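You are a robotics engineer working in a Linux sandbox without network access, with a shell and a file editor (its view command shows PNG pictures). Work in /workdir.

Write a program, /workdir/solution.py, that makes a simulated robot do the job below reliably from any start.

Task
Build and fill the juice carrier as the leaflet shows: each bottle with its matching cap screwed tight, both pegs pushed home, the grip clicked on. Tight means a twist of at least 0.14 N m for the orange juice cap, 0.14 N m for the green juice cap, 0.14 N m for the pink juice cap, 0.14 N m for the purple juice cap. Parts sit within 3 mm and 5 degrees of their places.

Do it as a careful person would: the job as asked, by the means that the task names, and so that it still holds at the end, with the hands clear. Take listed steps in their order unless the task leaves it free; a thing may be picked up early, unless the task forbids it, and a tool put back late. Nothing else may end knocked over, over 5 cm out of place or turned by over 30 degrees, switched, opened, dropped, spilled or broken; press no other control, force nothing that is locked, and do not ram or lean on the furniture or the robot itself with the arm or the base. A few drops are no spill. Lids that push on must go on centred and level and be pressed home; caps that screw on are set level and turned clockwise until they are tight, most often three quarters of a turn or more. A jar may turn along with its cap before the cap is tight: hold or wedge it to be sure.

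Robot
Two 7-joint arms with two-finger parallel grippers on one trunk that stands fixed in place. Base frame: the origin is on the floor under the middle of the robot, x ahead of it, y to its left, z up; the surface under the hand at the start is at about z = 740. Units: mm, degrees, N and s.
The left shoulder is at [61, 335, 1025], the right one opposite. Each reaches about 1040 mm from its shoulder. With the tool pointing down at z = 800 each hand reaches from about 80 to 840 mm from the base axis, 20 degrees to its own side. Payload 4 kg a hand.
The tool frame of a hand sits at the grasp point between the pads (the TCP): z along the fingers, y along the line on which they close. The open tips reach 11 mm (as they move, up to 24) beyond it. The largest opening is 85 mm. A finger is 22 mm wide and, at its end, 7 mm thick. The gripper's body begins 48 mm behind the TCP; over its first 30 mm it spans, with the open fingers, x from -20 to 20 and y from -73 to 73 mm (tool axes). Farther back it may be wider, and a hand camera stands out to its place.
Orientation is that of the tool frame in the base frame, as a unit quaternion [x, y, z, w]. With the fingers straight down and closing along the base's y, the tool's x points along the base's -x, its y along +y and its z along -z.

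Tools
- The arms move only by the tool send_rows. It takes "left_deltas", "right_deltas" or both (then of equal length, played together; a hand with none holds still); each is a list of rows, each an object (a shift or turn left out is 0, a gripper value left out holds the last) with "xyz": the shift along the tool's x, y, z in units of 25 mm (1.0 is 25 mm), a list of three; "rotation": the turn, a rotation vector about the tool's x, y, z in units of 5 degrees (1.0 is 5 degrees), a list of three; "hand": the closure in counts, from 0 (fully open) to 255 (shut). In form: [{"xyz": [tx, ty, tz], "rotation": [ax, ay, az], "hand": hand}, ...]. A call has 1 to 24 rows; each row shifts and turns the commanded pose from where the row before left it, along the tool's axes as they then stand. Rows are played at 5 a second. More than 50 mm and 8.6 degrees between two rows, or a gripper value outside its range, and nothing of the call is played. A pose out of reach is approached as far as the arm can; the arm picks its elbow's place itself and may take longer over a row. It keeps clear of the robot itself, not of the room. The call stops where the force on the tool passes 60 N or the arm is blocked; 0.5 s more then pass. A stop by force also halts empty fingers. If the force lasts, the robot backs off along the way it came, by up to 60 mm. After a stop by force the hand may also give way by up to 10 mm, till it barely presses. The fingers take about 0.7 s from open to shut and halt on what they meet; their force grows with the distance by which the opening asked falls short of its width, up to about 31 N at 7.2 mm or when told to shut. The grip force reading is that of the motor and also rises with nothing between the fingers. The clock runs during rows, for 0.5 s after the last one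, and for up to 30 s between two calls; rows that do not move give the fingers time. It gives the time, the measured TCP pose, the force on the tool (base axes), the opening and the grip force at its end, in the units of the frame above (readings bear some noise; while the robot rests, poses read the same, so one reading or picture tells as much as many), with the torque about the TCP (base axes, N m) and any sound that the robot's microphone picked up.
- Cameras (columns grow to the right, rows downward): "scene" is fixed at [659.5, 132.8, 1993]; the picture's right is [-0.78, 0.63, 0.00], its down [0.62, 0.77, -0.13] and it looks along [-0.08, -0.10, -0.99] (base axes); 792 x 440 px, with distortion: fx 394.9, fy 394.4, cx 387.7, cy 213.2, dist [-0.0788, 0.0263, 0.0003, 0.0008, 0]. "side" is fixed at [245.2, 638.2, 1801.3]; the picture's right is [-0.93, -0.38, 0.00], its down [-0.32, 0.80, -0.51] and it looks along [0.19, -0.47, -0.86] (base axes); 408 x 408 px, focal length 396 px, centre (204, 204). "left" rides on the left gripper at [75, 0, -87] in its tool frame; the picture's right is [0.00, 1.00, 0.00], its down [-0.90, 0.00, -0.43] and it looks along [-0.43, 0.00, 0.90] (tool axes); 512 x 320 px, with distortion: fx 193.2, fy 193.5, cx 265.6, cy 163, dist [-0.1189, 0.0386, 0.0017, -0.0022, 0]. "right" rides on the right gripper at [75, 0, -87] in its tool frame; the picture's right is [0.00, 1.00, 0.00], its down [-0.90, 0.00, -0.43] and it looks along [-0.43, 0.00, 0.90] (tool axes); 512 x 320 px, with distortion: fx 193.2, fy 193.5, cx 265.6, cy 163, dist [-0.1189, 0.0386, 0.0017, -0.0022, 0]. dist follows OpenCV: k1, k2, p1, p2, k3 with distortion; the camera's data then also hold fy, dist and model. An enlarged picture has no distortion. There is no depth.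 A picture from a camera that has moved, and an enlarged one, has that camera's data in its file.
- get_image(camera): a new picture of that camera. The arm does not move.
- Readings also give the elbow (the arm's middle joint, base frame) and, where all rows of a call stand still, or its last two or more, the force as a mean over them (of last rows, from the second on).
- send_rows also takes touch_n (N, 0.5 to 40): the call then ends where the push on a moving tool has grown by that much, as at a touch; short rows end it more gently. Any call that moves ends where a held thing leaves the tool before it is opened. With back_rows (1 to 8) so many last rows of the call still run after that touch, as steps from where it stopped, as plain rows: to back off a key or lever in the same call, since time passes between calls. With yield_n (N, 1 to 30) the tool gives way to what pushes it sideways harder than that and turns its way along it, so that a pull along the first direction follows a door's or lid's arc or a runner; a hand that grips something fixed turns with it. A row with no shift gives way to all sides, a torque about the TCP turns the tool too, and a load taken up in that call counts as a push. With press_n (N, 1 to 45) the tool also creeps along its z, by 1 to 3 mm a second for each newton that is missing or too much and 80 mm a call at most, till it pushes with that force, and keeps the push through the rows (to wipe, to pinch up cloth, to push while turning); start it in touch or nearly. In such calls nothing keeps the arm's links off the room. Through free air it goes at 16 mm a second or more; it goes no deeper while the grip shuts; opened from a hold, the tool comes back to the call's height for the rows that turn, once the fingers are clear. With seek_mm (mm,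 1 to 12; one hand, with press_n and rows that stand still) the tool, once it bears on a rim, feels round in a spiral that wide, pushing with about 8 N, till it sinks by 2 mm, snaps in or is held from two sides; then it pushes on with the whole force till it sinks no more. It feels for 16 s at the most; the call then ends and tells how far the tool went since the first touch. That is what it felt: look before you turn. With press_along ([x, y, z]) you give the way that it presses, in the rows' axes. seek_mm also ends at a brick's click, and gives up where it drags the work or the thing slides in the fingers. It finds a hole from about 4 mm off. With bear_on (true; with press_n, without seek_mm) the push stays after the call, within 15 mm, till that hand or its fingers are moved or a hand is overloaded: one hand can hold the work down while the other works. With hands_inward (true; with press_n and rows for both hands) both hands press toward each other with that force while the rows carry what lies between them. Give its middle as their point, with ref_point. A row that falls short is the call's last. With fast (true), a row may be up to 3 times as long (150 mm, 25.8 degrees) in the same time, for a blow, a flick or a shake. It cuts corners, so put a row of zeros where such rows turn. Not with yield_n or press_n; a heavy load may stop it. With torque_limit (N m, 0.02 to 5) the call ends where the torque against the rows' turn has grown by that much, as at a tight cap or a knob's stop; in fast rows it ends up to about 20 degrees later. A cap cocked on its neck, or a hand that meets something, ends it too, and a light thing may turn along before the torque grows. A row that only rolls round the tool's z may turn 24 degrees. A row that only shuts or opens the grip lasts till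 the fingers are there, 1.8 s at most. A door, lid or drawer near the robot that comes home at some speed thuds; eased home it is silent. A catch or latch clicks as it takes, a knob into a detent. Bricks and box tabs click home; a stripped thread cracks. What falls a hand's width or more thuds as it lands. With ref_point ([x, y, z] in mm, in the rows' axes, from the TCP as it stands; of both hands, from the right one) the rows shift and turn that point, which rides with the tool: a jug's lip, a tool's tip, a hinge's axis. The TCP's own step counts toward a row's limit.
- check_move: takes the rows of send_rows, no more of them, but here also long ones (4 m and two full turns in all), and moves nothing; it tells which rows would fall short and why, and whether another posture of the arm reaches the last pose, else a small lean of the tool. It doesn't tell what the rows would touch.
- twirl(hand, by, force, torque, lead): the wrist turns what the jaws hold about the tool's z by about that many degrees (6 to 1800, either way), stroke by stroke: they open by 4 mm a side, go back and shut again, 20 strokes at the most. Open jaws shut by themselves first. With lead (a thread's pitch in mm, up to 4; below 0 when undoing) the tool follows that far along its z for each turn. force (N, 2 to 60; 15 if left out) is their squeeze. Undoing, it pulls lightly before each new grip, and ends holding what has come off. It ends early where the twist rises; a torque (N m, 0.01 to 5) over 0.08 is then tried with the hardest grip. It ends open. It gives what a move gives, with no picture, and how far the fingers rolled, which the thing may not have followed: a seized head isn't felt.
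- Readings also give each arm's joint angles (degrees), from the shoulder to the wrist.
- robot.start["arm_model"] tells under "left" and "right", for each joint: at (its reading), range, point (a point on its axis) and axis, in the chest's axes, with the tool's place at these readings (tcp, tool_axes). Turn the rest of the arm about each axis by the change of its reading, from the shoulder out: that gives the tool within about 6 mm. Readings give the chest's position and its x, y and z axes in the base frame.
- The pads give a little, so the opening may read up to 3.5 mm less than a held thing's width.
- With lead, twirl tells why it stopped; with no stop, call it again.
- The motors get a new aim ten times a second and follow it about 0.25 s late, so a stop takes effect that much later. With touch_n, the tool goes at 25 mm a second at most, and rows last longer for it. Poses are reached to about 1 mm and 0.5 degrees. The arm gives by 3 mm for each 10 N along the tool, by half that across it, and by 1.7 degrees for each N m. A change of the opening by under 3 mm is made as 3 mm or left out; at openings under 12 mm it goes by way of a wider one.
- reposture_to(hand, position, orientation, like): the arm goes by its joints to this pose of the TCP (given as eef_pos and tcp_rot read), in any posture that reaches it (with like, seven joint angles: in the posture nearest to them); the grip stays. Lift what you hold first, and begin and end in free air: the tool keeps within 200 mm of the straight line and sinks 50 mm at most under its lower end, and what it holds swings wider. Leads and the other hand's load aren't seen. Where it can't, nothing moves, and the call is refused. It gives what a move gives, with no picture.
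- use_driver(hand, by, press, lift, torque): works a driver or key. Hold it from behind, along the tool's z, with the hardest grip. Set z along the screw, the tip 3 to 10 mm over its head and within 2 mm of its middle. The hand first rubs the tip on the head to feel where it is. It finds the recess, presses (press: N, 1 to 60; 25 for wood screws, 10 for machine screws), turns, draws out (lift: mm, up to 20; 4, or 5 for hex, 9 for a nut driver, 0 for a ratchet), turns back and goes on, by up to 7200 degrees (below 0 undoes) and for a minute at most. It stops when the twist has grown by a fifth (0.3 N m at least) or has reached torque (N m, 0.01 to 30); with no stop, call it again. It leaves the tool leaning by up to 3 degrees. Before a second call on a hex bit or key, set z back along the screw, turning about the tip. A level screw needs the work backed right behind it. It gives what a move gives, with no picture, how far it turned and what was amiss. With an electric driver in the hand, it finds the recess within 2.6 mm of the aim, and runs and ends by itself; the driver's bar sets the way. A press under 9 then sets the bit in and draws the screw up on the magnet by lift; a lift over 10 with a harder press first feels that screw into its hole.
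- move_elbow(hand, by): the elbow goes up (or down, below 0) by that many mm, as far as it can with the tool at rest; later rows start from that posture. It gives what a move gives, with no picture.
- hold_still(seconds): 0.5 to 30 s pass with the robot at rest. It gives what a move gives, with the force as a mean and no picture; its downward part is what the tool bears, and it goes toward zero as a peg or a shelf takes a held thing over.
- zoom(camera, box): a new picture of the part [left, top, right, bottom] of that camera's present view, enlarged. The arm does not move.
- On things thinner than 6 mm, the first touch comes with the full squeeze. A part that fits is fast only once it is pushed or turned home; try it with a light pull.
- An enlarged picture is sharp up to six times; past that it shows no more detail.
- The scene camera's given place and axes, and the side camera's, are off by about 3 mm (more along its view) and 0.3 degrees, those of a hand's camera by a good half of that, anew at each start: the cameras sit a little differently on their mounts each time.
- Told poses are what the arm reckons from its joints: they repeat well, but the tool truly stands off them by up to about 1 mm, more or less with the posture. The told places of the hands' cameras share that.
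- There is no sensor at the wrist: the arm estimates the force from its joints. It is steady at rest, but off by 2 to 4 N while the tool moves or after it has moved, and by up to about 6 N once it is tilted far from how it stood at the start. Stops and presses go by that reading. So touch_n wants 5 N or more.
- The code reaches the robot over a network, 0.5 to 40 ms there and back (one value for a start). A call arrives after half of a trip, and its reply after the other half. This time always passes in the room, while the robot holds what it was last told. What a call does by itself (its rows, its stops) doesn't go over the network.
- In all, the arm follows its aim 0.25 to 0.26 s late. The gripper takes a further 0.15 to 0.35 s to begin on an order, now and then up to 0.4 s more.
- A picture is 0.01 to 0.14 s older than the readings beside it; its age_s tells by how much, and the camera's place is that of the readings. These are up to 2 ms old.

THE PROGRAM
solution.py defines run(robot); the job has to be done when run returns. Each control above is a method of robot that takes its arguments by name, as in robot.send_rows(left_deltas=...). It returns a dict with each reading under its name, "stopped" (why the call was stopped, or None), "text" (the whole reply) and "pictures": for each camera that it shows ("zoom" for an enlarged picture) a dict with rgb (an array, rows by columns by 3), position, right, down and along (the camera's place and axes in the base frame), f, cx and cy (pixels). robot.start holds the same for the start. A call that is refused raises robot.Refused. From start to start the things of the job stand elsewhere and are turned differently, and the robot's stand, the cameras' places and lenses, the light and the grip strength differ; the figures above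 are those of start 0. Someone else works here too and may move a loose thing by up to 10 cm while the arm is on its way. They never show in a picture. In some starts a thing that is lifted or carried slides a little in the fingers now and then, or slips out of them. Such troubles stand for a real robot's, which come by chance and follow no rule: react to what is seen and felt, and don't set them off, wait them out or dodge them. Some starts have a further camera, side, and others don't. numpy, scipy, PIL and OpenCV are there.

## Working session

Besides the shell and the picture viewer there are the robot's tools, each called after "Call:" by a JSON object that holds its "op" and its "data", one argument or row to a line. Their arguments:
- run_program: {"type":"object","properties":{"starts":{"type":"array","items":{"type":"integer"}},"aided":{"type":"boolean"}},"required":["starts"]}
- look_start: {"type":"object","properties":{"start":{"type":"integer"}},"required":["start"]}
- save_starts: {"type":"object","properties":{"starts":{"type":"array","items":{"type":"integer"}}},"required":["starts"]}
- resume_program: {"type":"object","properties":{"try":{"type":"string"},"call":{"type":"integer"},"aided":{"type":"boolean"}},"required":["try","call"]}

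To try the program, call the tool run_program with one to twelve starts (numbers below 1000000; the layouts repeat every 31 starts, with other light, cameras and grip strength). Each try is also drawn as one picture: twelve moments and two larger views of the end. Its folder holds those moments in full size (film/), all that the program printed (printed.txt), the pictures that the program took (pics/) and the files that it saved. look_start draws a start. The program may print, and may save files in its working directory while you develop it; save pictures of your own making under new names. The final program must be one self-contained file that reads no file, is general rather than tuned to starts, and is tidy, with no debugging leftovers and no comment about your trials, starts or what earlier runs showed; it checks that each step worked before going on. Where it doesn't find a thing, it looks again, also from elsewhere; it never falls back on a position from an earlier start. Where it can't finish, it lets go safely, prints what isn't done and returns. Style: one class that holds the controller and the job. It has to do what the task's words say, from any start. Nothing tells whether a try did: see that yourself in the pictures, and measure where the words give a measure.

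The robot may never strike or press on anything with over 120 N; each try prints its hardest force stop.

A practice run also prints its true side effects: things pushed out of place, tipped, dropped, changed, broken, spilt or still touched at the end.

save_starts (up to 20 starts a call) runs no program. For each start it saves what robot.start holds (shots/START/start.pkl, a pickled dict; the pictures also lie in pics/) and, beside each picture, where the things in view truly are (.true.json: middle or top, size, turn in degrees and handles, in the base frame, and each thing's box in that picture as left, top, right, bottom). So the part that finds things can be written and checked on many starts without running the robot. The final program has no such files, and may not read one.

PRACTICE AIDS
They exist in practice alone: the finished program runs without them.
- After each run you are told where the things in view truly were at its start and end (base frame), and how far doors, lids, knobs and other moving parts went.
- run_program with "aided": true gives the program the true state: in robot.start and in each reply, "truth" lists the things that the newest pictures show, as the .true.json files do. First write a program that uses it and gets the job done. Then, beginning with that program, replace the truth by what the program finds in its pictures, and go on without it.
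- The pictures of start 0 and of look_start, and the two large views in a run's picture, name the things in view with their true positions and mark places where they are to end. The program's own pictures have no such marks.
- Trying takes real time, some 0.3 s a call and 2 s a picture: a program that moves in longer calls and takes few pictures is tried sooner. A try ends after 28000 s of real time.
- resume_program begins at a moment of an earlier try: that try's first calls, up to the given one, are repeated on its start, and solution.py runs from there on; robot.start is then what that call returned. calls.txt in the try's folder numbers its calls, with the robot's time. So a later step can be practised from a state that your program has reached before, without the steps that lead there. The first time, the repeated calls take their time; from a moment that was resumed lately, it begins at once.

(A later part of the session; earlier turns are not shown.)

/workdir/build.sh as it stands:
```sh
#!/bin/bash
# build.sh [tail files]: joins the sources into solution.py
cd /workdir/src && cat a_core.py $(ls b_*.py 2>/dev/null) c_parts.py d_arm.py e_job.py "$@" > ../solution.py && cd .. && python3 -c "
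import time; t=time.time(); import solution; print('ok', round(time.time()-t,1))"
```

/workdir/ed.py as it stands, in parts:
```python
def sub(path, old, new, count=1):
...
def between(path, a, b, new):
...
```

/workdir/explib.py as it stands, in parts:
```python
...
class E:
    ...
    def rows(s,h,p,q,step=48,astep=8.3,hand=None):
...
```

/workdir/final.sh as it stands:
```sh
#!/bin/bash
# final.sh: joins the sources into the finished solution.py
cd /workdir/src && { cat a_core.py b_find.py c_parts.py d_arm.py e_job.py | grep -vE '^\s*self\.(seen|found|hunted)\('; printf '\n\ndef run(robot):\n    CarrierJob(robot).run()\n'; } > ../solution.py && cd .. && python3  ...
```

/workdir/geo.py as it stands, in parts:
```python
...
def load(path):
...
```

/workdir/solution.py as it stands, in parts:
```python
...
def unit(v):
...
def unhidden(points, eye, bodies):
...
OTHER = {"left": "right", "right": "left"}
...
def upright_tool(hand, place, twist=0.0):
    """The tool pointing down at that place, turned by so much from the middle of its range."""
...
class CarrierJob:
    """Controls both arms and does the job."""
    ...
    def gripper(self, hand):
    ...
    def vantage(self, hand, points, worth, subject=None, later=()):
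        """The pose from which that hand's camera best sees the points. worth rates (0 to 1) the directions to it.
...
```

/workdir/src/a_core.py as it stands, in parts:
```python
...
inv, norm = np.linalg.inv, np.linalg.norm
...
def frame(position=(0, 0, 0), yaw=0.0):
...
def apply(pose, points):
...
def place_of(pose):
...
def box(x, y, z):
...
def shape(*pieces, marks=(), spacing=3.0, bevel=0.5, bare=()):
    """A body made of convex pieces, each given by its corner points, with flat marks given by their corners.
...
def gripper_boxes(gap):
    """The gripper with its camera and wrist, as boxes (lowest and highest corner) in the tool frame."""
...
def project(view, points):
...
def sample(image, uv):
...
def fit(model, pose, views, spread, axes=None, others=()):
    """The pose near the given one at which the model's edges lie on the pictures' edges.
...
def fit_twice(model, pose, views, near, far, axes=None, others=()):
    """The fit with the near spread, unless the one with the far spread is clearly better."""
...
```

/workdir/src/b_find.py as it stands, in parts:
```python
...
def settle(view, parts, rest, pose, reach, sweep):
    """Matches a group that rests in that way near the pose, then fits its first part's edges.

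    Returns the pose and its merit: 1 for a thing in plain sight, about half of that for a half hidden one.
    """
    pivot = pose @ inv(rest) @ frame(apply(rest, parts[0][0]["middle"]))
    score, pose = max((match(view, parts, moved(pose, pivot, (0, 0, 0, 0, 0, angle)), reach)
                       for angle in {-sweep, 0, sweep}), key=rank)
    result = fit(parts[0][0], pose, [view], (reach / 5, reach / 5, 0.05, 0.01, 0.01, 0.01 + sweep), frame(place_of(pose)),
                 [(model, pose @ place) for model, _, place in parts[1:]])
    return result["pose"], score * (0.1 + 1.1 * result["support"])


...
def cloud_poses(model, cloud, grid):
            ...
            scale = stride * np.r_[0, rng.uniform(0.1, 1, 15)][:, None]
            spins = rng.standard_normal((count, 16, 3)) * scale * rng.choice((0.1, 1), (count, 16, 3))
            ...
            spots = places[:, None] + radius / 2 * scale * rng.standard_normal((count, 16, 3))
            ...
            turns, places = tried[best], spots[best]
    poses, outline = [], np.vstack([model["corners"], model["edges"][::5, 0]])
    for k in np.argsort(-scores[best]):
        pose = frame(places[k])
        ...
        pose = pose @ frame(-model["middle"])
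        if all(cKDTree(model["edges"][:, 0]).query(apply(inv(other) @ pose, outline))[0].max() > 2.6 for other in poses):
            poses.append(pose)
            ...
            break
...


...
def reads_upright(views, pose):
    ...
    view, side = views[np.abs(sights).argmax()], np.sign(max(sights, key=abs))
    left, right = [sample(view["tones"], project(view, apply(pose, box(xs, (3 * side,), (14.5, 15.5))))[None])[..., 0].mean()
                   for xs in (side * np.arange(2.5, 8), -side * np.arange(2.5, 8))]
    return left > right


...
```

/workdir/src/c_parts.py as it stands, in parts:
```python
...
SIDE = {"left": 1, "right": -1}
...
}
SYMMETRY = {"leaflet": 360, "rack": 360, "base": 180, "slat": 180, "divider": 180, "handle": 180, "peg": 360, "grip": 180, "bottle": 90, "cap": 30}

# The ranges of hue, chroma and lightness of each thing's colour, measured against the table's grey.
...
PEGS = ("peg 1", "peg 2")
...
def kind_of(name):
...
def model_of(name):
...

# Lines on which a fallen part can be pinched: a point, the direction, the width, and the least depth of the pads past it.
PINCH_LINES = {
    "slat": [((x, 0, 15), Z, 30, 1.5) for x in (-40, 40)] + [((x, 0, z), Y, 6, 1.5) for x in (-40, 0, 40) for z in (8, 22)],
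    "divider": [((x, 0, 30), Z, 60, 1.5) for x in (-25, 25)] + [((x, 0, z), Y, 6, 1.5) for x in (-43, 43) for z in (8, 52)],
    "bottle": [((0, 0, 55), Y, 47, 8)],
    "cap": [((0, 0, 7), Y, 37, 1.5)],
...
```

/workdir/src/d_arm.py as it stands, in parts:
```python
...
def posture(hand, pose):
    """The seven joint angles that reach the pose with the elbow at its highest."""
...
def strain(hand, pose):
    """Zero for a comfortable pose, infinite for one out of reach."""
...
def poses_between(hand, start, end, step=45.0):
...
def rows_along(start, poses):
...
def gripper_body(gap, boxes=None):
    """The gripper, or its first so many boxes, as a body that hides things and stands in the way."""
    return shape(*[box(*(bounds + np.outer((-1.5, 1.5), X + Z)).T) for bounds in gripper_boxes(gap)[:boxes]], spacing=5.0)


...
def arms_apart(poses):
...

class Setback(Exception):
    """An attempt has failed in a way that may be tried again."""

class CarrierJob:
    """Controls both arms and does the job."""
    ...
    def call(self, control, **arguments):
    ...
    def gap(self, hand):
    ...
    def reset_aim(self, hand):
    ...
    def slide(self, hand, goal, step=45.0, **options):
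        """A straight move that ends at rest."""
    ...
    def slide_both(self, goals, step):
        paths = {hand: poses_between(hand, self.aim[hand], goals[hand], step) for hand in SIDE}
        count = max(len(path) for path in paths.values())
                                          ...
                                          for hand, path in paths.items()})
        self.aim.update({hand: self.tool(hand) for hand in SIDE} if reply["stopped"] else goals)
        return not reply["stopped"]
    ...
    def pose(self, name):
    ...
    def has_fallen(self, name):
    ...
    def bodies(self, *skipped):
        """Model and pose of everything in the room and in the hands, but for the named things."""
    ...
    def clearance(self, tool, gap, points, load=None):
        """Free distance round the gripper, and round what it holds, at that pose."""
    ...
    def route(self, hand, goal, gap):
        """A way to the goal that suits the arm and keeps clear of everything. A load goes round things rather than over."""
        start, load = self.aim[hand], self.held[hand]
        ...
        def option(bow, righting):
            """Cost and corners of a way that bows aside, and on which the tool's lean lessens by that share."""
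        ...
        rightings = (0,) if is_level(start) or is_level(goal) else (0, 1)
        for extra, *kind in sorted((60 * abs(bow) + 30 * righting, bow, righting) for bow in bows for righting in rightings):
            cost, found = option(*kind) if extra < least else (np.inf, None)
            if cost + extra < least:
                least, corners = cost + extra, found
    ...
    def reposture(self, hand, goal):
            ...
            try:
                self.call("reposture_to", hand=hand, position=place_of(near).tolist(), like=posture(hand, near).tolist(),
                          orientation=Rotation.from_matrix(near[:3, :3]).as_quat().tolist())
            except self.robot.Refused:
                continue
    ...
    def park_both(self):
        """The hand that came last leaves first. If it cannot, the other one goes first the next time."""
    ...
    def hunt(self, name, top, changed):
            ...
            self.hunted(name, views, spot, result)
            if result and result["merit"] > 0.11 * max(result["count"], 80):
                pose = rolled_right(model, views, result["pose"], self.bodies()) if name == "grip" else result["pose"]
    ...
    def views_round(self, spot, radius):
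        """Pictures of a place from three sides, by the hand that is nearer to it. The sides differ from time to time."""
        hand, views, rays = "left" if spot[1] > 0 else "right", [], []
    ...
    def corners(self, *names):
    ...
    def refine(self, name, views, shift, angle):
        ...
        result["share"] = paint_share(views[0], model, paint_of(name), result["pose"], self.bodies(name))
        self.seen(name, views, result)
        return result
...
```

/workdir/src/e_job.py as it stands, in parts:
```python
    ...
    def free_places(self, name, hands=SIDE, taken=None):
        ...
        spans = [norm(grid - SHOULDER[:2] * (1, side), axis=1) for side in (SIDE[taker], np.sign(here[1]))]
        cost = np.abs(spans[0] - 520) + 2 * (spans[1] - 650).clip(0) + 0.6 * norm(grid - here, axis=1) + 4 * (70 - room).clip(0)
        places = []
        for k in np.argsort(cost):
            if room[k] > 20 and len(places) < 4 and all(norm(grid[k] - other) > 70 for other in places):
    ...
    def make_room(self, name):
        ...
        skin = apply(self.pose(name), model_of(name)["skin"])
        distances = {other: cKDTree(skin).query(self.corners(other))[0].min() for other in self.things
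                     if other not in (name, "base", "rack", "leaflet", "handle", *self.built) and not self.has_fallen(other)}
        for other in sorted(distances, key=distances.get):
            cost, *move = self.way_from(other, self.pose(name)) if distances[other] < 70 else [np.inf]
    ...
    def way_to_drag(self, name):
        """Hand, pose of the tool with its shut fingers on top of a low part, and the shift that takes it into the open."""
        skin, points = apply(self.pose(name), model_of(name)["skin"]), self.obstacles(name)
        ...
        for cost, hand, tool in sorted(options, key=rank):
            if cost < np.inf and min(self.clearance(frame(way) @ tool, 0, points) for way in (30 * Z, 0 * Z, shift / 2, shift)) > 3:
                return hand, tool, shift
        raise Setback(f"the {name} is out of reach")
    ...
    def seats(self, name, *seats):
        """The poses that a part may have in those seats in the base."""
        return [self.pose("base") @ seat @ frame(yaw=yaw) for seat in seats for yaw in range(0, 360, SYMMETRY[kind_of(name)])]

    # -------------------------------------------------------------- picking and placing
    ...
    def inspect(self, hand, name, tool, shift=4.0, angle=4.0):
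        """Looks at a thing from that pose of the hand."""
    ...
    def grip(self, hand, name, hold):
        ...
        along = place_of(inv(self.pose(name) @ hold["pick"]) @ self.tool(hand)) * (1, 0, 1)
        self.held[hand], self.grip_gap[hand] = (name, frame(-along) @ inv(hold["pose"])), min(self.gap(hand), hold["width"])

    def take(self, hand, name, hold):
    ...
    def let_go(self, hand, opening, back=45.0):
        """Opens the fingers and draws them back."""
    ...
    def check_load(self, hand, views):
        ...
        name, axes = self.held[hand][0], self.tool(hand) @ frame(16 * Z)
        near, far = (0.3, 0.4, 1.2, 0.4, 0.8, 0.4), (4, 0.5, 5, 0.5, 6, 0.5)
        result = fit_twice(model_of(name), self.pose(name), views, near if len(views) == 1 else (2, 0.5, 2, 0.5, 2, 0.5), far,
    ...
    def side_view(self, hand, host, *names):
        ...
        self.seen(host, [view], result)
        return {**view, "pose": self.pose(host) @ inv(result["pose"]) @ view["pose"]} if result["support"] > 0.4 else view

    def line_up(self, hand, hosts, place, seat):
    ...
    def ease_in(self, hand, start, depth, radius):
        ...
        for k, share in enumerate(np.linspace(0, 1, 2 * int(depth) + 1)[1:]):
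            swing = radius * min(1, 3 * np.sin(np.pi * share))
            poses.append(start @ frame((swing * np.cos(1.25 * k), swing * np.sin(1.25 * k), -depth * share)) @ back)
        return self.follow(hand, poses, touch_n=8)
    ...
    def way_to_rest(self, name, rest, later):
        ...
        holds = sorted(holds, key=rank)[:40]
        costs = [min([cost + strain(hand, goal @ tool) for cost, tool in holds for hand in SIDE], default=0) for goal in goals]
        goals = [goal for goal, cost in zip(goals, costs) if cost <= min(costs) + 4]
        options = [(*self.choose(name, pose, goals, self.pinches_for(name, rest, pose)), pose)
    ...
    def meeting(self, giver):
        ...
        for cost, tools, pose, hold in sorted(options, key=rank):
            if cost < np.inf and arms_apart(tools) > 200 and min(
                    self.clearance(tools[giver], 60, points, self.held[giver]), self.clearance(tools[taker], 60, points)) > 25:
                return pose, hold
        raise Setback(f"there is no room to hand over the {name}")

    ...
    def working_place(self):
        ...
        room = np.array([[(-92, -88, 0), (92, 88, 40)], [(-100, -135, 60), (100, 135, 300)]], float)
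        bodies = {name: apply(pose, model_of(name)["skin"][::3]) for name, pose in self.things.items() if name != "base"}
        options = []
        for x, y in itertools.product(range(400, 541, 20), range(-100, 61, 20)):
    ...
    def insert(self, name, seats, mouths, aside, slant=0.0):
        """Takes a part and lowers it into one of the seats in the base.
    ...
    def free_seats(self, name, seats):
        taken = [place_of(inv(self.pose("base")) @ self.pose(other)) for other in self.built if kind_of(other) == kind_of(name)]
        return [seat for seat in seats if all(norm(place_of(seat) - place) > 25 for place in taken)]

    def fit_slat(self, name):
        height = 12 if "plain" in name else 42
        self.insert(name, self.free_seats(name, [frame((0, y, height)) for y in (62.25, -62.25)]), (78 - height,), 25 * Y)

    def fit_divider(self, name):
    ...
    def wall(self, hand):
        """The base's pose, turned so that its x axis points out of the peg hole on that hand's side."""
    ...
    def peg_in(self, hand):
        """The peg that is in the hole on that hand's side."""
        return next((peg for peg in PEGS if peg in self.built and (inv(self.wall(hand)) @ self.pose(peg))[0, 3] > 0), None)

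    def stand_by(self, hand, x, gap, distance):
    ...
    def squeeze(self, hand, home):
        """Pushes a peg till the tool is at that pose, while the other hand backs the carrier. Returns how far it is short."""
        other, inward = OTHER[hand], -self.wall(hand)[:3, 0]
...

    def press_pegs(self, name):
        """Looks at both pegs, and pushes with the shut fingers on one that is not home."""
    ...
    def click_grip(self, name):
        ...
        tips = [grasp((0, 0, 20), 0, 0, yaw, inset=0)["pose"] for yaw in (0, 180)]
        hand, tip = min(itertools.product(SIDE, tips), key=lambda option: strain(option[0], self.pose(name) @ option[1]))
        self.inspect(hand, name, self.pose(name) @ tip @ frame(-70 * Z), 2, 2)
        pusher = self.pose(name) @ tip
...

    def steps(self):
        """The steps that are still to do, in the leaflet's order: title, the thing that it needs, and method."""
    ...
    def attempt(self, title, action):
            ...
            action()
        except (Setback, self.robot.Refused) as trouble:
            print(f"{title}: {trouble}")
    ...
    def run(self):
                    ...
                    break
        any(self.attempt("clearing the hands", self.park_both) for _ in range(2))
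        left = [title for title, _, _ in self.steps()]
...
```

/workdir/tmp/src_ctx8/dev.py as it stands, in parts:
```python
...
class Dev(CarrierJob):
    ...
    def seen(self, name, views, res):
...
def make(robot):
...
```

```bash
cd /workdir && cat > tmp/e1.py <<'E'
import sys,re; sys.path.insert(0,'/workdir')
from ed import *
D,J,C,B='src/d_arm.py','src/e_job.py','src/c_parts.py','src/b_find.py'
sub(B,'''    result = fit(parts[0][0], pose, [view], (reach / 5, reach / 5, 0.05, 0.01, 0.01, 0.01 + sweep), frame(place_of(pose)),
                 [(model''','''    result = fit(parts[0][0], pose, [view], (reach / 5, reach / 5, 0.05, 0.01, 0.01, 0.01 + sweep),
                 frame(place_of(pose)), [(model''')
sub(B,'''    poses, outline = [], np.vstack([model["corners"], model["edges"][::5, 0]])
''','''    poses, edges, outline = [], cKDTree(model["edges"][:, 0]), np.vstack([model["corners"], model["edges"][::5, 0]])
''')
sub(B,'if all(cKDTree(model["edges"][:, 0]).query(','if all(edges.query(')
between(B,'    left, right = [sample(view["tones"]','    return left > right','''    strips = [apply(pose, box(sign * side * np.arange(2.5, 8), (3 * side,), (14.5, 15.5))) for sign in (1, -1)]
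    left, right = sample(view["tones"], project(view, strips))[..., 0].mean(1)
''')
sub(C,'''"handle": 180, "peg": 360, "grip"''','''"handle": 180,
            "peg": 360, "grip"''')
sub(C,'# Lines on which a fallen part can be pinched: a point, the direction, the width, and the least depth of the pads past it.','# Lines on which a fallen part can be pinched: a point, the direction, the width, and the pads\' least depth past it.')
sub(C,'for x in (-40, 40)] + [','for x in (-40, 40)]\n    + [')
sub(C,'for x in (-25, 25)] + [','for x in (-25, 25)]\n    + [')
sub(D,'''    return shape(*[box(*(bounds + np.outer((-1.5, 1.5), X + Z)).T) for bounds in gripper_boxes(gap)[:boxes]], spacing=5.0)
''','''    grown = gripper_boxes(gap)[:boxes] + np.outer((-1.5, 1.5), X + Z)
    return shape(*[box(*bounds.T) for bounds in grown], spacing=5.0)
''')
between(D,'        paths = {hand: poses_between(hand, self.aim[hand], goals','        self.aim.update(','''        rows = {f"{hand}_deltas": rows_along(self.aim[hand], poses_between(hand, self.aim[hand], goals[hand], step))
                for hand in SIDE}
        count = max(map(len, rows.values()))
        reply = self.call("send_rows", **{key: some + [{}] * (count - len(some)) for key, some in rows.items()})
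''')
sub(D,'"""A way to the goal that suits the arm and keeps clear of everything. A load goes round things rather than over."""','"""A way to the goal that suits the arm and keeps clear of everything. A load is kept low."""')
between(D,'        for extra, *kind in sorted(','            if cost + extra < least:','''        ways = [(60 * abs(bow) + 30 * righting, bow, righting) for bow in bows for righting in rightings]
        for extra, bow, righting in sorted(ways):
            cost, found = option(bow, righting) if extra < least else (np.inf, None)
''')
between(D,'                self.call("reposture_to"','            except self.robot.Refused','''                self.call("reposture_to", hand=hand, like=posture(hand, near).tolist(),
                          position=place_of(near).tolist(),
                          orientation=Rotation.from_matrix(near[:3, :3]).as_quat().tolist())
''')
sub(D,'"""Pictures of a place from three sides, by the hand that is nearer to it. The sides differ from time to time."""','"""Pictures of a place from three sides, other ones each time, by the hand that is nearer to it."""')
sub(D,'0.11 * max(result["count"], 80)','0.08 * max(result["count"], 100)')
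between(D,'class Setback(Exception):','class CarrierJob:','''# ------------------------------------------------------------------ the controller

Setback = RuntimeError         # an attempt has failed, and may be made again


''')
s=open(D).read(); open(D,'w').write('\n\n# ------------------------------------------------------------------ the arms\n\n'+s.lstrip('\n'))
s=open(C).read(); open(C,'w').write('\n\n'+s.strip('\n')+'\n')
s=open(B).read(); open(B,'w').write('\n\n'+s.strip('\n')+'\n')
s=open('src/a_core.py').read(); open('src/a_core.py','w').write(s.strip('\n')+'\n')
sub(J,'''        cost = np.abs(spans[0] - 520) + 2 * (spans[1] - 650).clip(0) + 0.6 * norm(grid - here, axis=1) + 4 * (70 - room).clip(0)
''','''        cost = np.abs(spans[0] - 520) + 2 * (spans[1] - 650).clip(0)
        cost += 0.6 * norm(grid - here, axis=1) + 4 * (70 - room).clip(0)
''')
between(J,'        distances = {other: cKDTree(skin)','        for other in sorted(distances','''        staying = (name, "base", "rack", "leaflet", "handle", *self.built)
        distances = {other: cKDTree(skin).query(self.corners(other))[0].min() for other in self.things
                     if other not in staying and not self.has_fallen(other)}
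''')
sub(J,'"""Hand, pose of the tool with its shut fingers on top of a low part, and the shift that takes it into the open."""','"""Hand, pose with the shut fingers on top of a low part, and the shift that takes it into the open."""')
sub(J,'''            if cost < np.inf and min(self.clearance(frame(way) @ tool, 0, points) for way in (30 * Z, 0 * Z, shift / 2, shift)) > 3:
''','''            stations = [frame(way) @ tool for way in (30 * Z, 0 * Z, shift / 2, shift)]
            if cost < np.inf and min(self.clearance(station, 0, points) for station in stations) > 3:
''')
sub(J,'''        return [self.pose("base") @ seat @ frame(yaw=yaw) for seat in seats for yaw in range(0, 360, SYMMETRY[kind_of(name)])]
''','''        yaws = range(0, 360, SYMMETRY[kind_of(name)])
        return [self.pose("base") @ seat @ frame(yaw=yaw) for seat in seats for yaw in yaws]
''')
sub(J,'''        self.held[hand], self.grip_gap[hand] = (name, frame(-along) @ inv(hold["pose"])), min(self.gap(hand), hold["width"])
''','''        self.held[hand] = name, frame(-along) @ inv(hold["pose"])
        self.grip_gap[hand] = min(self.gap(hand), hold["width"])
''')
between(J,'        near, far = (0.3, 0.4, 1.2','        self.seen(name, views, result)','''        near = (0.3, 0.4, 1.2, 0.4, 0.8, 0.4) if len(views) == 1 else (2, 0.5, 2, 0.5, 2, 0.5)
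        far = (4, 0.5, 5, 0.5, 6, 0.5)
        result = fit_twice(model_of(name), self.pose(name), views, near, far, axes, self.bodies(name))
''')
sub(J,'''        return {**view, "pose": self.pose(host) @ inv(result["pose"]) @ view["pose"]} if result["support"] > 0.4 else view
''','''        if result["support"] > 0.4:
            view = {**view, "pose": self.pose(host) @ inv(result["pose"]) @ view["pose"]}
        return view
''')
sub(J,'for hand in SIDE], default=0) for goal in goals]','for hand in SIDE], default=0)\n                 for goal in goals]')
between(J,'            if cost < np.inf and arms_apart(tools) > 200','        raise Setback(f"there is no room to hand','''            if cost < np.inf and arms_apart(tools) > 200 and all(
                    self.clearance(tools[hand], 60, points, self.held[hand]) > 25 for hand in SIDE):
                return pose, hold
''')
sub(J,'''for name, pose in self.things.items() if name != "base"}''','''for name, pose in self.things.items()
                  if name != "base"}''')
between(J,'        taken = [place_of(inv(self.pose("base"))','        return [seat for seat','''        taken = [place_of(inv(self.pose("base")) @ self.pose(other)) for other in self.built
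                 if kind_of(other) == kind_of(name)]
''')
sub(J,'''        self.insert(name, self.free_seats(name, [frame((0, y, height)) for y in (62.25, -62.25)]), (78 - height,), 25 * Y)
''','''        seats = self.free_seats(name, [frame((0, y, height)) for y in (62.25, -62.25)])
        self.insert(name, seats, (78 - height,), 25 * Y)
''')
sub(J,'''        return next((peg for peg in PEGS if peg in self.built and (inv(self.wall(hand)) @ self.pose(peg))[0, 3] > 0), None)
''','''        back = inv(self.wall(hand))
        return next((peg for peg in PEGS if peg in self.built and (back @ self.pose(peg))[0, 3] > 0), None)
''')
sub(J,'"""Pushes a peg till the tool is at that pose, while the other hand backs the carrier. Returns how far it is short."""','"""Pushes a peg till the tool is at home, while the other hand backs the carrier. Returns what is left."""')
between(J,'        hand, tip = min(itertools.product(SIDE, tips)','        self.inspect(hand, name, self.pose(name) @ tip','''        _, hand, tip = min(((strain(hand, self.pose(name) @ tip), hand, tip) for hand in SIDE for tip in tips),
                           key=rank)
''')
sub(J,'''            swing = radius * min(1, 3 * np.sin(np.pi * share))
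            poses.append(start @ frame((swing * np.cos(1.25 * k), swing * np.sin(1.25 * k), -depth * share)) @ back)''','''            out = radius * min(1, 3 * np.sin(np.pi * share))
            poses.append(start @ frame((out * np.cos(1.25 * k), out * np.sin(1.25 * k), -depth * share)) @ back)''')
sub(J,'def press_pegs(self, name):','def press_pegs(self, _):')
sub(J,'''    def steps(self):''','''    def clear_hands(self):
        """Lowers whatever is still held onto what is under it, lets go, and takes both hands away."""
        for hand in SIDE:
            if self.held[hand]:
                self.reset_aim(hand)
                drop = self.corners(self.held[hand][0])[:, 2].min() - self.table
                self.slide(hand, frame(-drop * Z) @ self.aim[hand], 10, touch_n=6)
                self.let_go(hand, self.gap(hand) + 12)
        self.park_both()

    def steps(self):''')
sub(J,'self.attempt("clearing the hands", self.park_both) for _ in range(2))','self.attempt("clearing the hands", self.clear_hands) for _ in range(3))')
sub(J,'except (Setback, self.robot.Refused) as trouble:','except (Setback, self.robot.Refused, ValueError, LookupError, cv2.error) as trouble:')
E
python3 tmp/e1.py; ./final.sh; cat > src/y.py <<'E'


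def run(robot):
    print(os.getcwd())
    make(robot).run()
E
./build.sh dev.py y.py; cat dry.py | head -50
```

```text
ok 2116
ok 0.6
import sys,time
from mos import *
L=pickle.load(open('tmp/layouts_all.pkl','rb'))
class Dry(CarrierJob):
    def __init__(s,lay):
        s.table=TABLE; s.things=dict(lay); s.racked=list(RACK_SLOTS); s.built=[]; s.held={h:None for h in SIDE}; s.log=[]; s.finished=[]; s.scene_error=1
        for b,y in RACK_SLOTS.items(): s.things[b]=lay['rack']@frame((0,y,12))
        s.mount_error={'left':1}; s.aim={h:np.eye(4) for h in SIDE}
    def survey(s,w): pass
    def calibrate(s,h): pass
    def choose(s,*a,**k):
        r=super().choose(*a,**k); s.last=r; return r
    def relocate(s,name,hand,hold,goal):
        if hand is None: raise Setback('no way to move '+name)
        s.log.append(f"<{name} {hand[0]} {s.last[0]:.0f} {place_of(s.things[name])[:2].round().astype(int).tolist()}>{place_of(goal)[:2].astype(int).tolist()}>"); s.things[name]=goal
    def do(s,name,goals,rise,hands=SIDE):
        hand,hold,goal=s.plan(name,goals,rise,hands)
        s.log.append(f"{name[:2]}{name.split()[-1][0]}:{hand[0]}{s.last[0]:.0f}"+('L' if is_level(goal@hold['pose']) else ''))
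        s.things[name]=goal; s.built.append(name); s.racked=[n for n in s.racked if n!=name]
    def insert(s,name,seats,mouths,aside,slant=0): s.do(name,s.seats(name,*seats),mouths[0]+8)
    def inspect(s,hand,name,tool,*a): s.log.append(f"push:{hand[0]}{strain(hand,tool@frame(85*Z)):.0f}"); s.tl=tool
    def slide(s,hand,goal,*a,**k): 
        if k.get('touch_n'): s.tl=goal
        return True
    def tool(s,hand): return s.tl
    def fit_cap(s,name):
        b=name.replace('cap','bottle'); s.do(name,[s.pose(b)@frame(CAP_HEIGHT*Z,y) for y in range(0,360,30)],20)
        p=s.pose('base'); s.note('base',p@frame(yaw=-5.5))
    def fit_peg(s,name):
        leftmost = max((peg for peg in PEGS if peg in s.things), key=lambda peg: s.pose(peg)[1, 3])
        hand = min(SIDE, key=lambda hand: (s.peg_in(hand) is not None, (hand == "left") != (name == leftmost)))
        s.do(name,[s.wall(hand)@frame(PEG_SEAT+10*X)],20,[hand])
        o=OTHER[hand]; b=s.wall(o) @ grasp((WALL, 0, 59.5), 44, 44, 180, -25, inset=0)["pose"] @ frame(11 * X)
        look=upright_tool(hand, place_of(s.wall(hand)@frame(PEG_SEAT)) + 180 * Z) @ frame(-75 * X)
        s.log.append(f"(b{strain(o,b):.0f},{strain(o,frame(15*s.wall(o)[:3,0])@b@frame(-60*Z)):.0f},c{s.clearance(b,44,s.obstacles('base',*s.built)):.0f} l{strain(hand,look):.0f})")
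    def press_pegs(s,_): pass
    def click_grip(s,_): pass
    def fit_grip(s,name): s.do(name,s.seats(name,frame(183*Z)),30)
if __name__=='__main__':
  for k in ([int(a) for a in sys.argv[1:]] or sorted(L)):
    j=Dry(L[k]); t=time.time()
    for _,name,step in j.steps():
        if name not in j.things: j.log.append('?'+name); continue
        try: step(name)
        except Setback as e: j.log.append(f"!!{e}!!"); del j.things[name]; j.racked=[n for n in j.racked if n!=name]
    print(k,' '.join(j.log),f"{time.time()-t:.0f}s",flush=True)
```

```bash
cd /workdir && cat > tmp/q4.py <<'E'
import sys,glob,pickle,time; sys.path.insert(0,'/workdir')
from solution import *
for run in ['037_start7','037_start9','034_start6']:
    st=pickle.load(open(max(glob.glob(f'runs/{run}/state_*'),key=lambda f:float(f.split('_')[-2])),'rb'))
    out=[];done=set();t0=time.time()
    for f in sorted(glob.glob(f'runs/{run}/f*.pkl')):
        d=pickle.load(open(f,'rb'))
        if len(d['views'])!=2 or 'old' not in d or d['name'] in done: continue
        hs=[h for h in SIDE if d['held'][h] and d['held'][h][0]==d['name']]
        if not hs or norm(place_of(d['new']-d['things']['base'])[:2])>135: continue
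        h=hs[0]; name=d['name']; done.add(name)
        j=CarrierJob.__new__(CarrierJob); j.__dict__.update(st); j.things=d['things']; j.held=d['held']; j.aim=dict(d['tools'])
        j.aim[OTHER[h]]=upright_tool(OTHER[h],(260,730*SIDE[OTHER[h]],1000))
        j.tool=lambda x:j.aim[x]; j.gap=lambda x:d['gaps'][x]
        seat=inv(st['things']['base'])@st['things'][name]
        P=apply(j.pose(name),model_of(name)['edges'][:,0]); P=P[::len(P)//50]; ac=j.aim[h][:3,1]
        later=[j.pose('base')@seat@inv(j.held[h][1])@frame(-b*Z) for b in (0,70)]
        r=[]
        for L in ((),later):
            t=j.vantage(OTHER[h],P,lambda ray:abs(ray@ac),name,L)
            if t is None: r.append('None'); continue
            e=place_of(t@j.mount[OTHER[h]])
            r.append(f"{abs(unit(e-P.mean(0))@ac):.1f}/{unhidden(P,e,[*j.bodies(name),j.gripper(h)]).mean():.1f}/{strain(OTHER[h],t):.0f}")
        out.append(f"{name[:2]}{name.split()[-1][0]} "+'>'.join(r))
    print(run,'; '.join(out),round(time.time()-t0))
E
python3 tmp/q4.py
```

```text
037_start7 pl1 0.7/0.9/0>0.6/0.9/0; pl2 0.7/0.9/0>0.7/0.9/0; gr1 0.6/0.9/0>0.6/0.9/0; gr2 0.7/0.9/0>0.7/0.9/0; did 0.9/0.9/0>0.9/0.9/2; pub 0.8/1.0/0>0.8/1.0/0; pib 0.7/0.9/0>0.7/0.9/0; orb 0.9/0.9/0>0.9/0.9/0; grb 0.9/0.9/0>0.9/0.9/0; puc 0.9/0.5/0>0.9/0.5/0; pic 1.0/0.5/0>1.0/0.5/0; orc 1.0/0.5/0>1.0/0.5/0; grc 1.0/0.5/0>1.0/0.5/0; hah 0.9/0.9/0>0.9/0.9/0; pe1 0.8/0.8/0>0.8/0.8/0; pe2 0.8/0.9/0>0.8/0.9/0; grg 0.5/0.8/0>0.5/0.8/0 8
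037_start9 pl1 0.7/0.9/0>0.7/0.9/0; pl2 0.8/0.9/0>0.8/0.9/0; gr1 0.8/0.9/0>0.6/0.9/0; gr2 0.8/0.9/0>0.8/0.9/0; did 1.0/0.9/0>0.7/0.9/0; pub 0.9/0.9/0>0.9/0.9/0; pib 1.0/0.9/0>1.0/0.9/0; orb 1.0/0.9/0>1.0/0.9/0; grb 1.0/0.9/0>1.0/0.9/0; puc 0.7/0.6/0>0.7/0.6/0; pic 1.0/0.5/0>1.0/0.5/0; orc 1.0/0.5/0>1.0/0.5/0; grc 1.0/0.5/0>1.0/0.5/0; hah 0.9/0.9/0>0.9/0.9/0; pe1 0.9/0.8/0>0.9/0.8/0; pe2 0.7/0.9/0>0.6/0.9/0; grg 0.8/0.9/2>0.8/0.9/2 7
034_start6 pl1 0.7/0.9/0>0.7/0.9/0; pl2 0.7/0.9/0>0.7/0.9/0; gr1 0.7/0.9/0>0.7/0.9/0; gr2 0.7/0.9/0>0.7/0.9/0; did 1.0/0.9/0>1.0/0.9/0; pub 1.0/0.9/2>1.0/0.9/2; pib 0.7/0.9/0>0.7/0.9/0; orb 0.8/1.0/0>0.8/1.0/0; grb 1.0/0.9/0>1.0/0.9/0; puc 1.0/0.5/0>1.0/0.5/0; pic 0.7/0.6/0>0.7/0.6/0; orc 1.0/0.5/0>1.0/0.5/0; grc 0.8/0.6/0>0.8/0.6/0; hah 0.9/0.9/0>0.9/0.9/0; pe1 0.8/0.8/0>0.8/0.8/0; pe2 0.8/0.8/0>0.8/0.8/0; grg 0.9/0.9/0>0.9/0.9/0 7
```

```bash
cd /workdir
./build.sh dev.py y.py
```

```text
ok 0.7
```

Call:
{"op": "run_program", "data": {
  "starts": [11,15,2,3]
}}

```text
start 11: the program ran to its end; ended at 1535 s after 741 calls; force stops 0; side effects: none; picture: runs/038_start11/film.png
truly, at the start (base frame, mm): carrier base middle [697.0, 38.0, 779.0], turned -156.0 degrees; plain slat middle [671.0, 230.0, 767.0], turned -85.0 degrees; green slat middle [636.0, 227.0, 767.0], turned -85.0 degrees; plain slat middle [741.0, 236.0, 767.0], turned -85.0 degrees; green slat middle [706.0, 233.0, 767.0], turned -85.0 degrees; cross divider middle [776.0, 239.0, 782.0], turned -85.0 degrees; handle board middle [815.0, 242.0, 844.0], turned -85.0 degrees; locking peg middle [491.0, 160.0, 748.0], turned 175.0 degrees; locking peg middle [479.0, 326.0, 748.0], turned 49.0 degrees; mango juice bottle middle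 [554.0, 30.0, 799.0], turned -90.0 degrees; lime juice bottle middle [691.0, -400.0, 799.0], turned 67.0 degrees; guava juice bottle middle [788.0, -115.0, 799.0], turned -52.0 degrees; grape juice bottle middle [499.0, -85.0, 799.0], turned -18.0 degrees; orange juice cap middle [582.0, -150.0, 747.0], turned 60.0 degrees; green juice cap middle [577.0, -293.0, 747.0], turned 57.0 degrees; pink juice cap middle [685.0, -182.0, 747.0], turned 142.0 degrees
truly, at the end (base frame, mm): carrier base middle [411.0, 39.0, 779.0], turned -98.0 degrees; plain slat middle [349.0, 47.0, 767.0], turned -98.0 degrees; green slat middle [349.0, 47.0, 797.0], turned -98.0 degrees; plain slat middle [473.0, 30.0, 767.0], turned -98.0 degrees; green slat middle [473.0, 30.0, 797.0], turned -98.0 degrees; cross divider middle [411.0, 38.0, 782.0], turned -8.0 degrees; handle board middle [411.0, 39.0, 844.0], turned -98.0 degrees; locking peg middle [401.0, -31.0, 800.0], turned -98.0 degrees; locking peg middle [421.0, 108.0, 800.0], turned 82.0 degrees; mango juice bottle middle [440.0, 3.0, 811.0], turned -9.0 degrees; lime juice bottle middle [450.0, 66.0, 811.0], turned 81.0 degrees; guava juice bottle middle [383.0, 75.0, 811.0], turned -9.0 degrees; grape juice bottle middle [372.0, 12.0, 811.0], turned -10.0 degrees; orange juice cap middle [440.0, 3.0, 865.0], turned -160.0 degrees; green juice cap middle [450.0, 66.0, 865.0], turned -16.0 degrees; pink juice cap middle [383.0, 75.0, 865.0], turned 103.0 degrees
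/workdir/runs/038_start11
peg 1: the fingers missed the peg 1
The carrier is built and filled.

start 15: the program ran to its end; ended at 1524 s after 695 calls; force stops 0; side effects: none; picture: runs/038_start15/film.png
truly, at the start (base frame, mm): carrier base middle [573.0, 87.0, 779.0], turned -93.0 degrees; plain slat middle [611.0, 255.0, 767.0], turned -77.0 degrees; green slat middle [577.0, 247.0, 767.0], turned -77.0 degrees; plain slat middle [679.0, 270.0, 767.0], turned -77.0 degrees; green slat middle [645.0, 262.0, 767.0], turned -77.0 degrees; cross divider middle [713.0, 278.0, 782.0], turned -77.0 degrees; handle board middle [752.0, 287.0, 844.0], turned -77.0 degrees; locking peg middle [660.0, 440.0, 748.0], turned -36.0 degrees; locking peg middle [536.0, 377.0, 748.0], turned -179.0 degrees; mango juice bottle middle [369.0, -169.0, 799.0], turned 170.0 degrees; lime juice bottle middle [712.0, -74.0, 799.0], turned 150.0 degrees; guava juice bottle middle [447.0, -103.0, 799.0], turned 163.0 degrees; grape juice bottle middle [639.0, -311.0, 799.0], turned -147.0 degrees; orange juice cap middle [757.0, -200.0, 747.0], turned -86.0 degrees; green juice cap middle [524.0, -240.0, 747.0], turned -47.0 degrees; pink juice cap middle [724.0, -396.0, 747.0], turned -103.0 degrees
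truly, at the end (base frame, mm): carrier base middle [403.0, 39.0, 779.0], turned -90.0 degrees; plain slat middle [340.0, 39.0, 767.0], turned -90.0 degrees; green slat middle [341.0, 39.0, 797.0], turned -90.0 degrees; plain slat middle [466.0, 39.0, 767.0], turned -90.0 degrees; green slat middle [466.0, 39.0, 797.0], turned -90.0 degrees; cross divider middle [403.0, 39.0, 782.0], turned 0.0 degrees; handle board middle [403.0, 40.0, 844.0], turned -90.0 degrees; locking peg middle [403.0, 109.0, 800.0], turned 90.0 degrees; locking peg middle [403.0, -31.0, 800.0], turned -90.0 degrees; mango juice bottle middle [438.0, 9.0, 811.0], turned 179.0 degrees; lime juice bottle middle [436.0, 71.0, 811.0], turned 178.0 degrees; guava juice bottle middle [368.0, 71.0, 811.0], turned 178.0 degrees; grape juice bottle middle [370.0, 8.0, 811.0], turned -91.0 degrees; orange juice cap middle [438.0, 9.0, 865.0], turned 123.0 degrees; green juice cap middle [436.0, 71.0, 865.0], turned -139.0 degrees; pink juice cap middle [368.0, 71.0, 865.0], turned -135.0 degrees
/workdir/runs/038_start15
peg 1: the fingers missed the peg 1
The carrier is built and filled.

start 2: the program ran to its end; ended at 1444 s after 681 calls; force stops 0; side effects: none; picture: runs/038_start2/film.png
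truly, at the start (base frame, mm): carrier base middle [709.0, 112.0, 779.0], turned -81.0 degrees; plain slat middle [560.0, 326.0, 767.0], turned -83.0 degrees; green slat middle [526.0, 322.0, 767.0], turned -83.0 degrees; plain slat middle [630.0, 334.0, 767.0], turned -83.0 degrees; green slat middle [595.0, 330.0, 767.0], turned -83.0 degrees; cross divider middle [665.0, 338.0, 782.0], turned -83.0 degrees; handle board middle [704.0, 342.0, 844.0], turned -83.0 degrees; locking peg middle [567.0, 226.0, 748.0], turned -170.0 degrees; locking peg middle [777.0, 474.0, 748.0], turned 18.0 degrees; mango juice bottle middle [704.0, -121.0, 799.0], turned 63.0 degrees; lime juice bottle middle [571.0, 70.0, 799.0], turned 169.0 degrees; guava juice bottle middle [636.0, -19.0, 799.0], turned 112.0 degrees; grape juice bottle middle [678.0, -371.0, 799.0], turned 155.0 degrees; orange juice cap middle [663.0, -219.0, 747.0], turned 41.0 degrees; green juice cap middle [587.0, -372.0, 747.0], turned -125.0 degrees; pink juice cap middle [392.0, -131.0, 747.0], turned -127.0 degrees
truly, at the end (base frame, mm): carrier base middle [409.0, 7.0, 779.0], turned -100.0 degrees; plain slat middle [347.0, 18.0, 767.0], turned -100.0 degrees; green slat middle [347.0, 18.0, 797.0], turned -100.0 degrees; plain slat middle [470.0, -4.0, 767.0], turned -100.0 degrees; green slat middle [470.0, -4.0, 797.0], turned -100.0 degrees; cross divider middle [409.0, 7.0, 782.0], turned -10.0 degrees; handle board middle [409.0, 7.0, 844.0], turned -100.0 degrees; locking peg middle [396.0, -62.0, 800.0], turned -101.0 degrees; locking peg middle [421.0, 76.0, 799.0], turned 80.0 degrees; mango juice bottle middle [437.0, -30.0, 811.0], turned 78.0 degrees; lime juice bottle middle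 [448.0, 32.0, 811.0], turned 167.0 degrees; guava juice bottle middle [381.0, 45.0, 811.0], turned 168.0 degrees; grape juice bottle middle [370.0, -18.0, 811.0], turned 168.0 degrees; orange juice cap middle [437.0, -30.0, 865.0], turned 0.0 degrees; green juice cap middle [448.0, 32.0, 865.0], turned 160.0 degrees; pink juice cap middle [381.0, 45.0, 865.0], turned -139.0 degrees
/workdir/runs/038_start2
The carrier is built and filled.

start 3: the program ran to its end; ended at 1570 s after 706 calls; force stops 0; side effects: none; picture: runs/038_start3/film.png
truly, at the start (base frame, mm): carrier base middle [641.0, 122.0, 779.0], turned 173.0 degrees; plain slat middle [626.0, 298.0, 767.0], turned -82.0 degrees; green slat middle [591.0, 293.0, 767.0], turned -82.0 degrees; plain slat middle [695.0, 308.0, 767.0], turned -82.0 degrees; green slat middle [660.0, 303.0, 767.0], turned -82.0 degrees; cross divider middle [730.0, 313.0, 782.0], turned -82.0 degrees; handle board middle [769.0, 319.0, 844.0], turned -82.0 degrees; locking peg middle [539.0, 465.0, 748.0], turned 62.0 degrees; locking peg middle [616.0, 415.0, 748.0], turned -18.0 degrees; mango juice bottle middle [558.0, -50.0, 799.0], turned 87.0 degrees; lime juice bottle middle [778.0, 121.0, 799.0], turned -115.0 degrees; guava juice bottle middle [623.0, -233.0, 799.0], turned -162.0 degrees; grape juice bottle middle [555.0, -134.0, 799.0], turned 77.0 degrees; orange juice cap middle [736.0, -71.0, 747.0], turned -88.0 degrees; green juice cap middle [418.0, -35.0, 747.0], turned 57.0 degrees; pink juice cap middle [725.0, -280.0, 747.0], turned -73.0 degrees
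truly, at the end (base frame, mm): carrier base middle [548.0, 32.0, 779.0], turned -90.0 degrees; plain slat middle [611.0, 32.0, 767.0], turned -90.0 degrees; green slat middle [611.0, 32.0, 797.0], turned -90.0 degrees; plain slat middle [486.0, 31.0, 767.0], turned -90.0 degrees; green slat middle [485.0, 32.0, 797.0], turned -90.0 degrees; cross divider middle [548.0, 32.0, 782.0], turned 0.0 degrees; handle board middle [548.0, 32.0, 844.0], turned -90.0 degrees; locking peg middle [547.0, 102.0, 800.0], turned 91.0 degrees; locking peg middle [548.0, -39.0, 800.0], turned -91.0 degrees; mango juice bottle middle [515.0, 63.0, 811.0], turned 89.0 degrees; lime juice bottle middle [516.0, 0.0, 811.0], turned 179.0 degrees; guava juice bottle middle [581.0, 1.0, 811.0], turned -91.0 degrees; grape juice bottle middle [581.0, 63.0, 811.0], turned 88.0 degrees; orange juice cap middle [515.0, 63.0, 865.0], turned -112.0 degrees; green juice cap middle [516.0, 0.0, 865.0], turned 54.0 degrees; pink juice cap middle [581.0, 1.0, 865.0], turned -104.0 degrees
/workdir/runs/038_start3
placing the base: the base slipped out of the fingers
orange cap: the orange cap slipped out of the fingers
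The carrier is built and filled.
```

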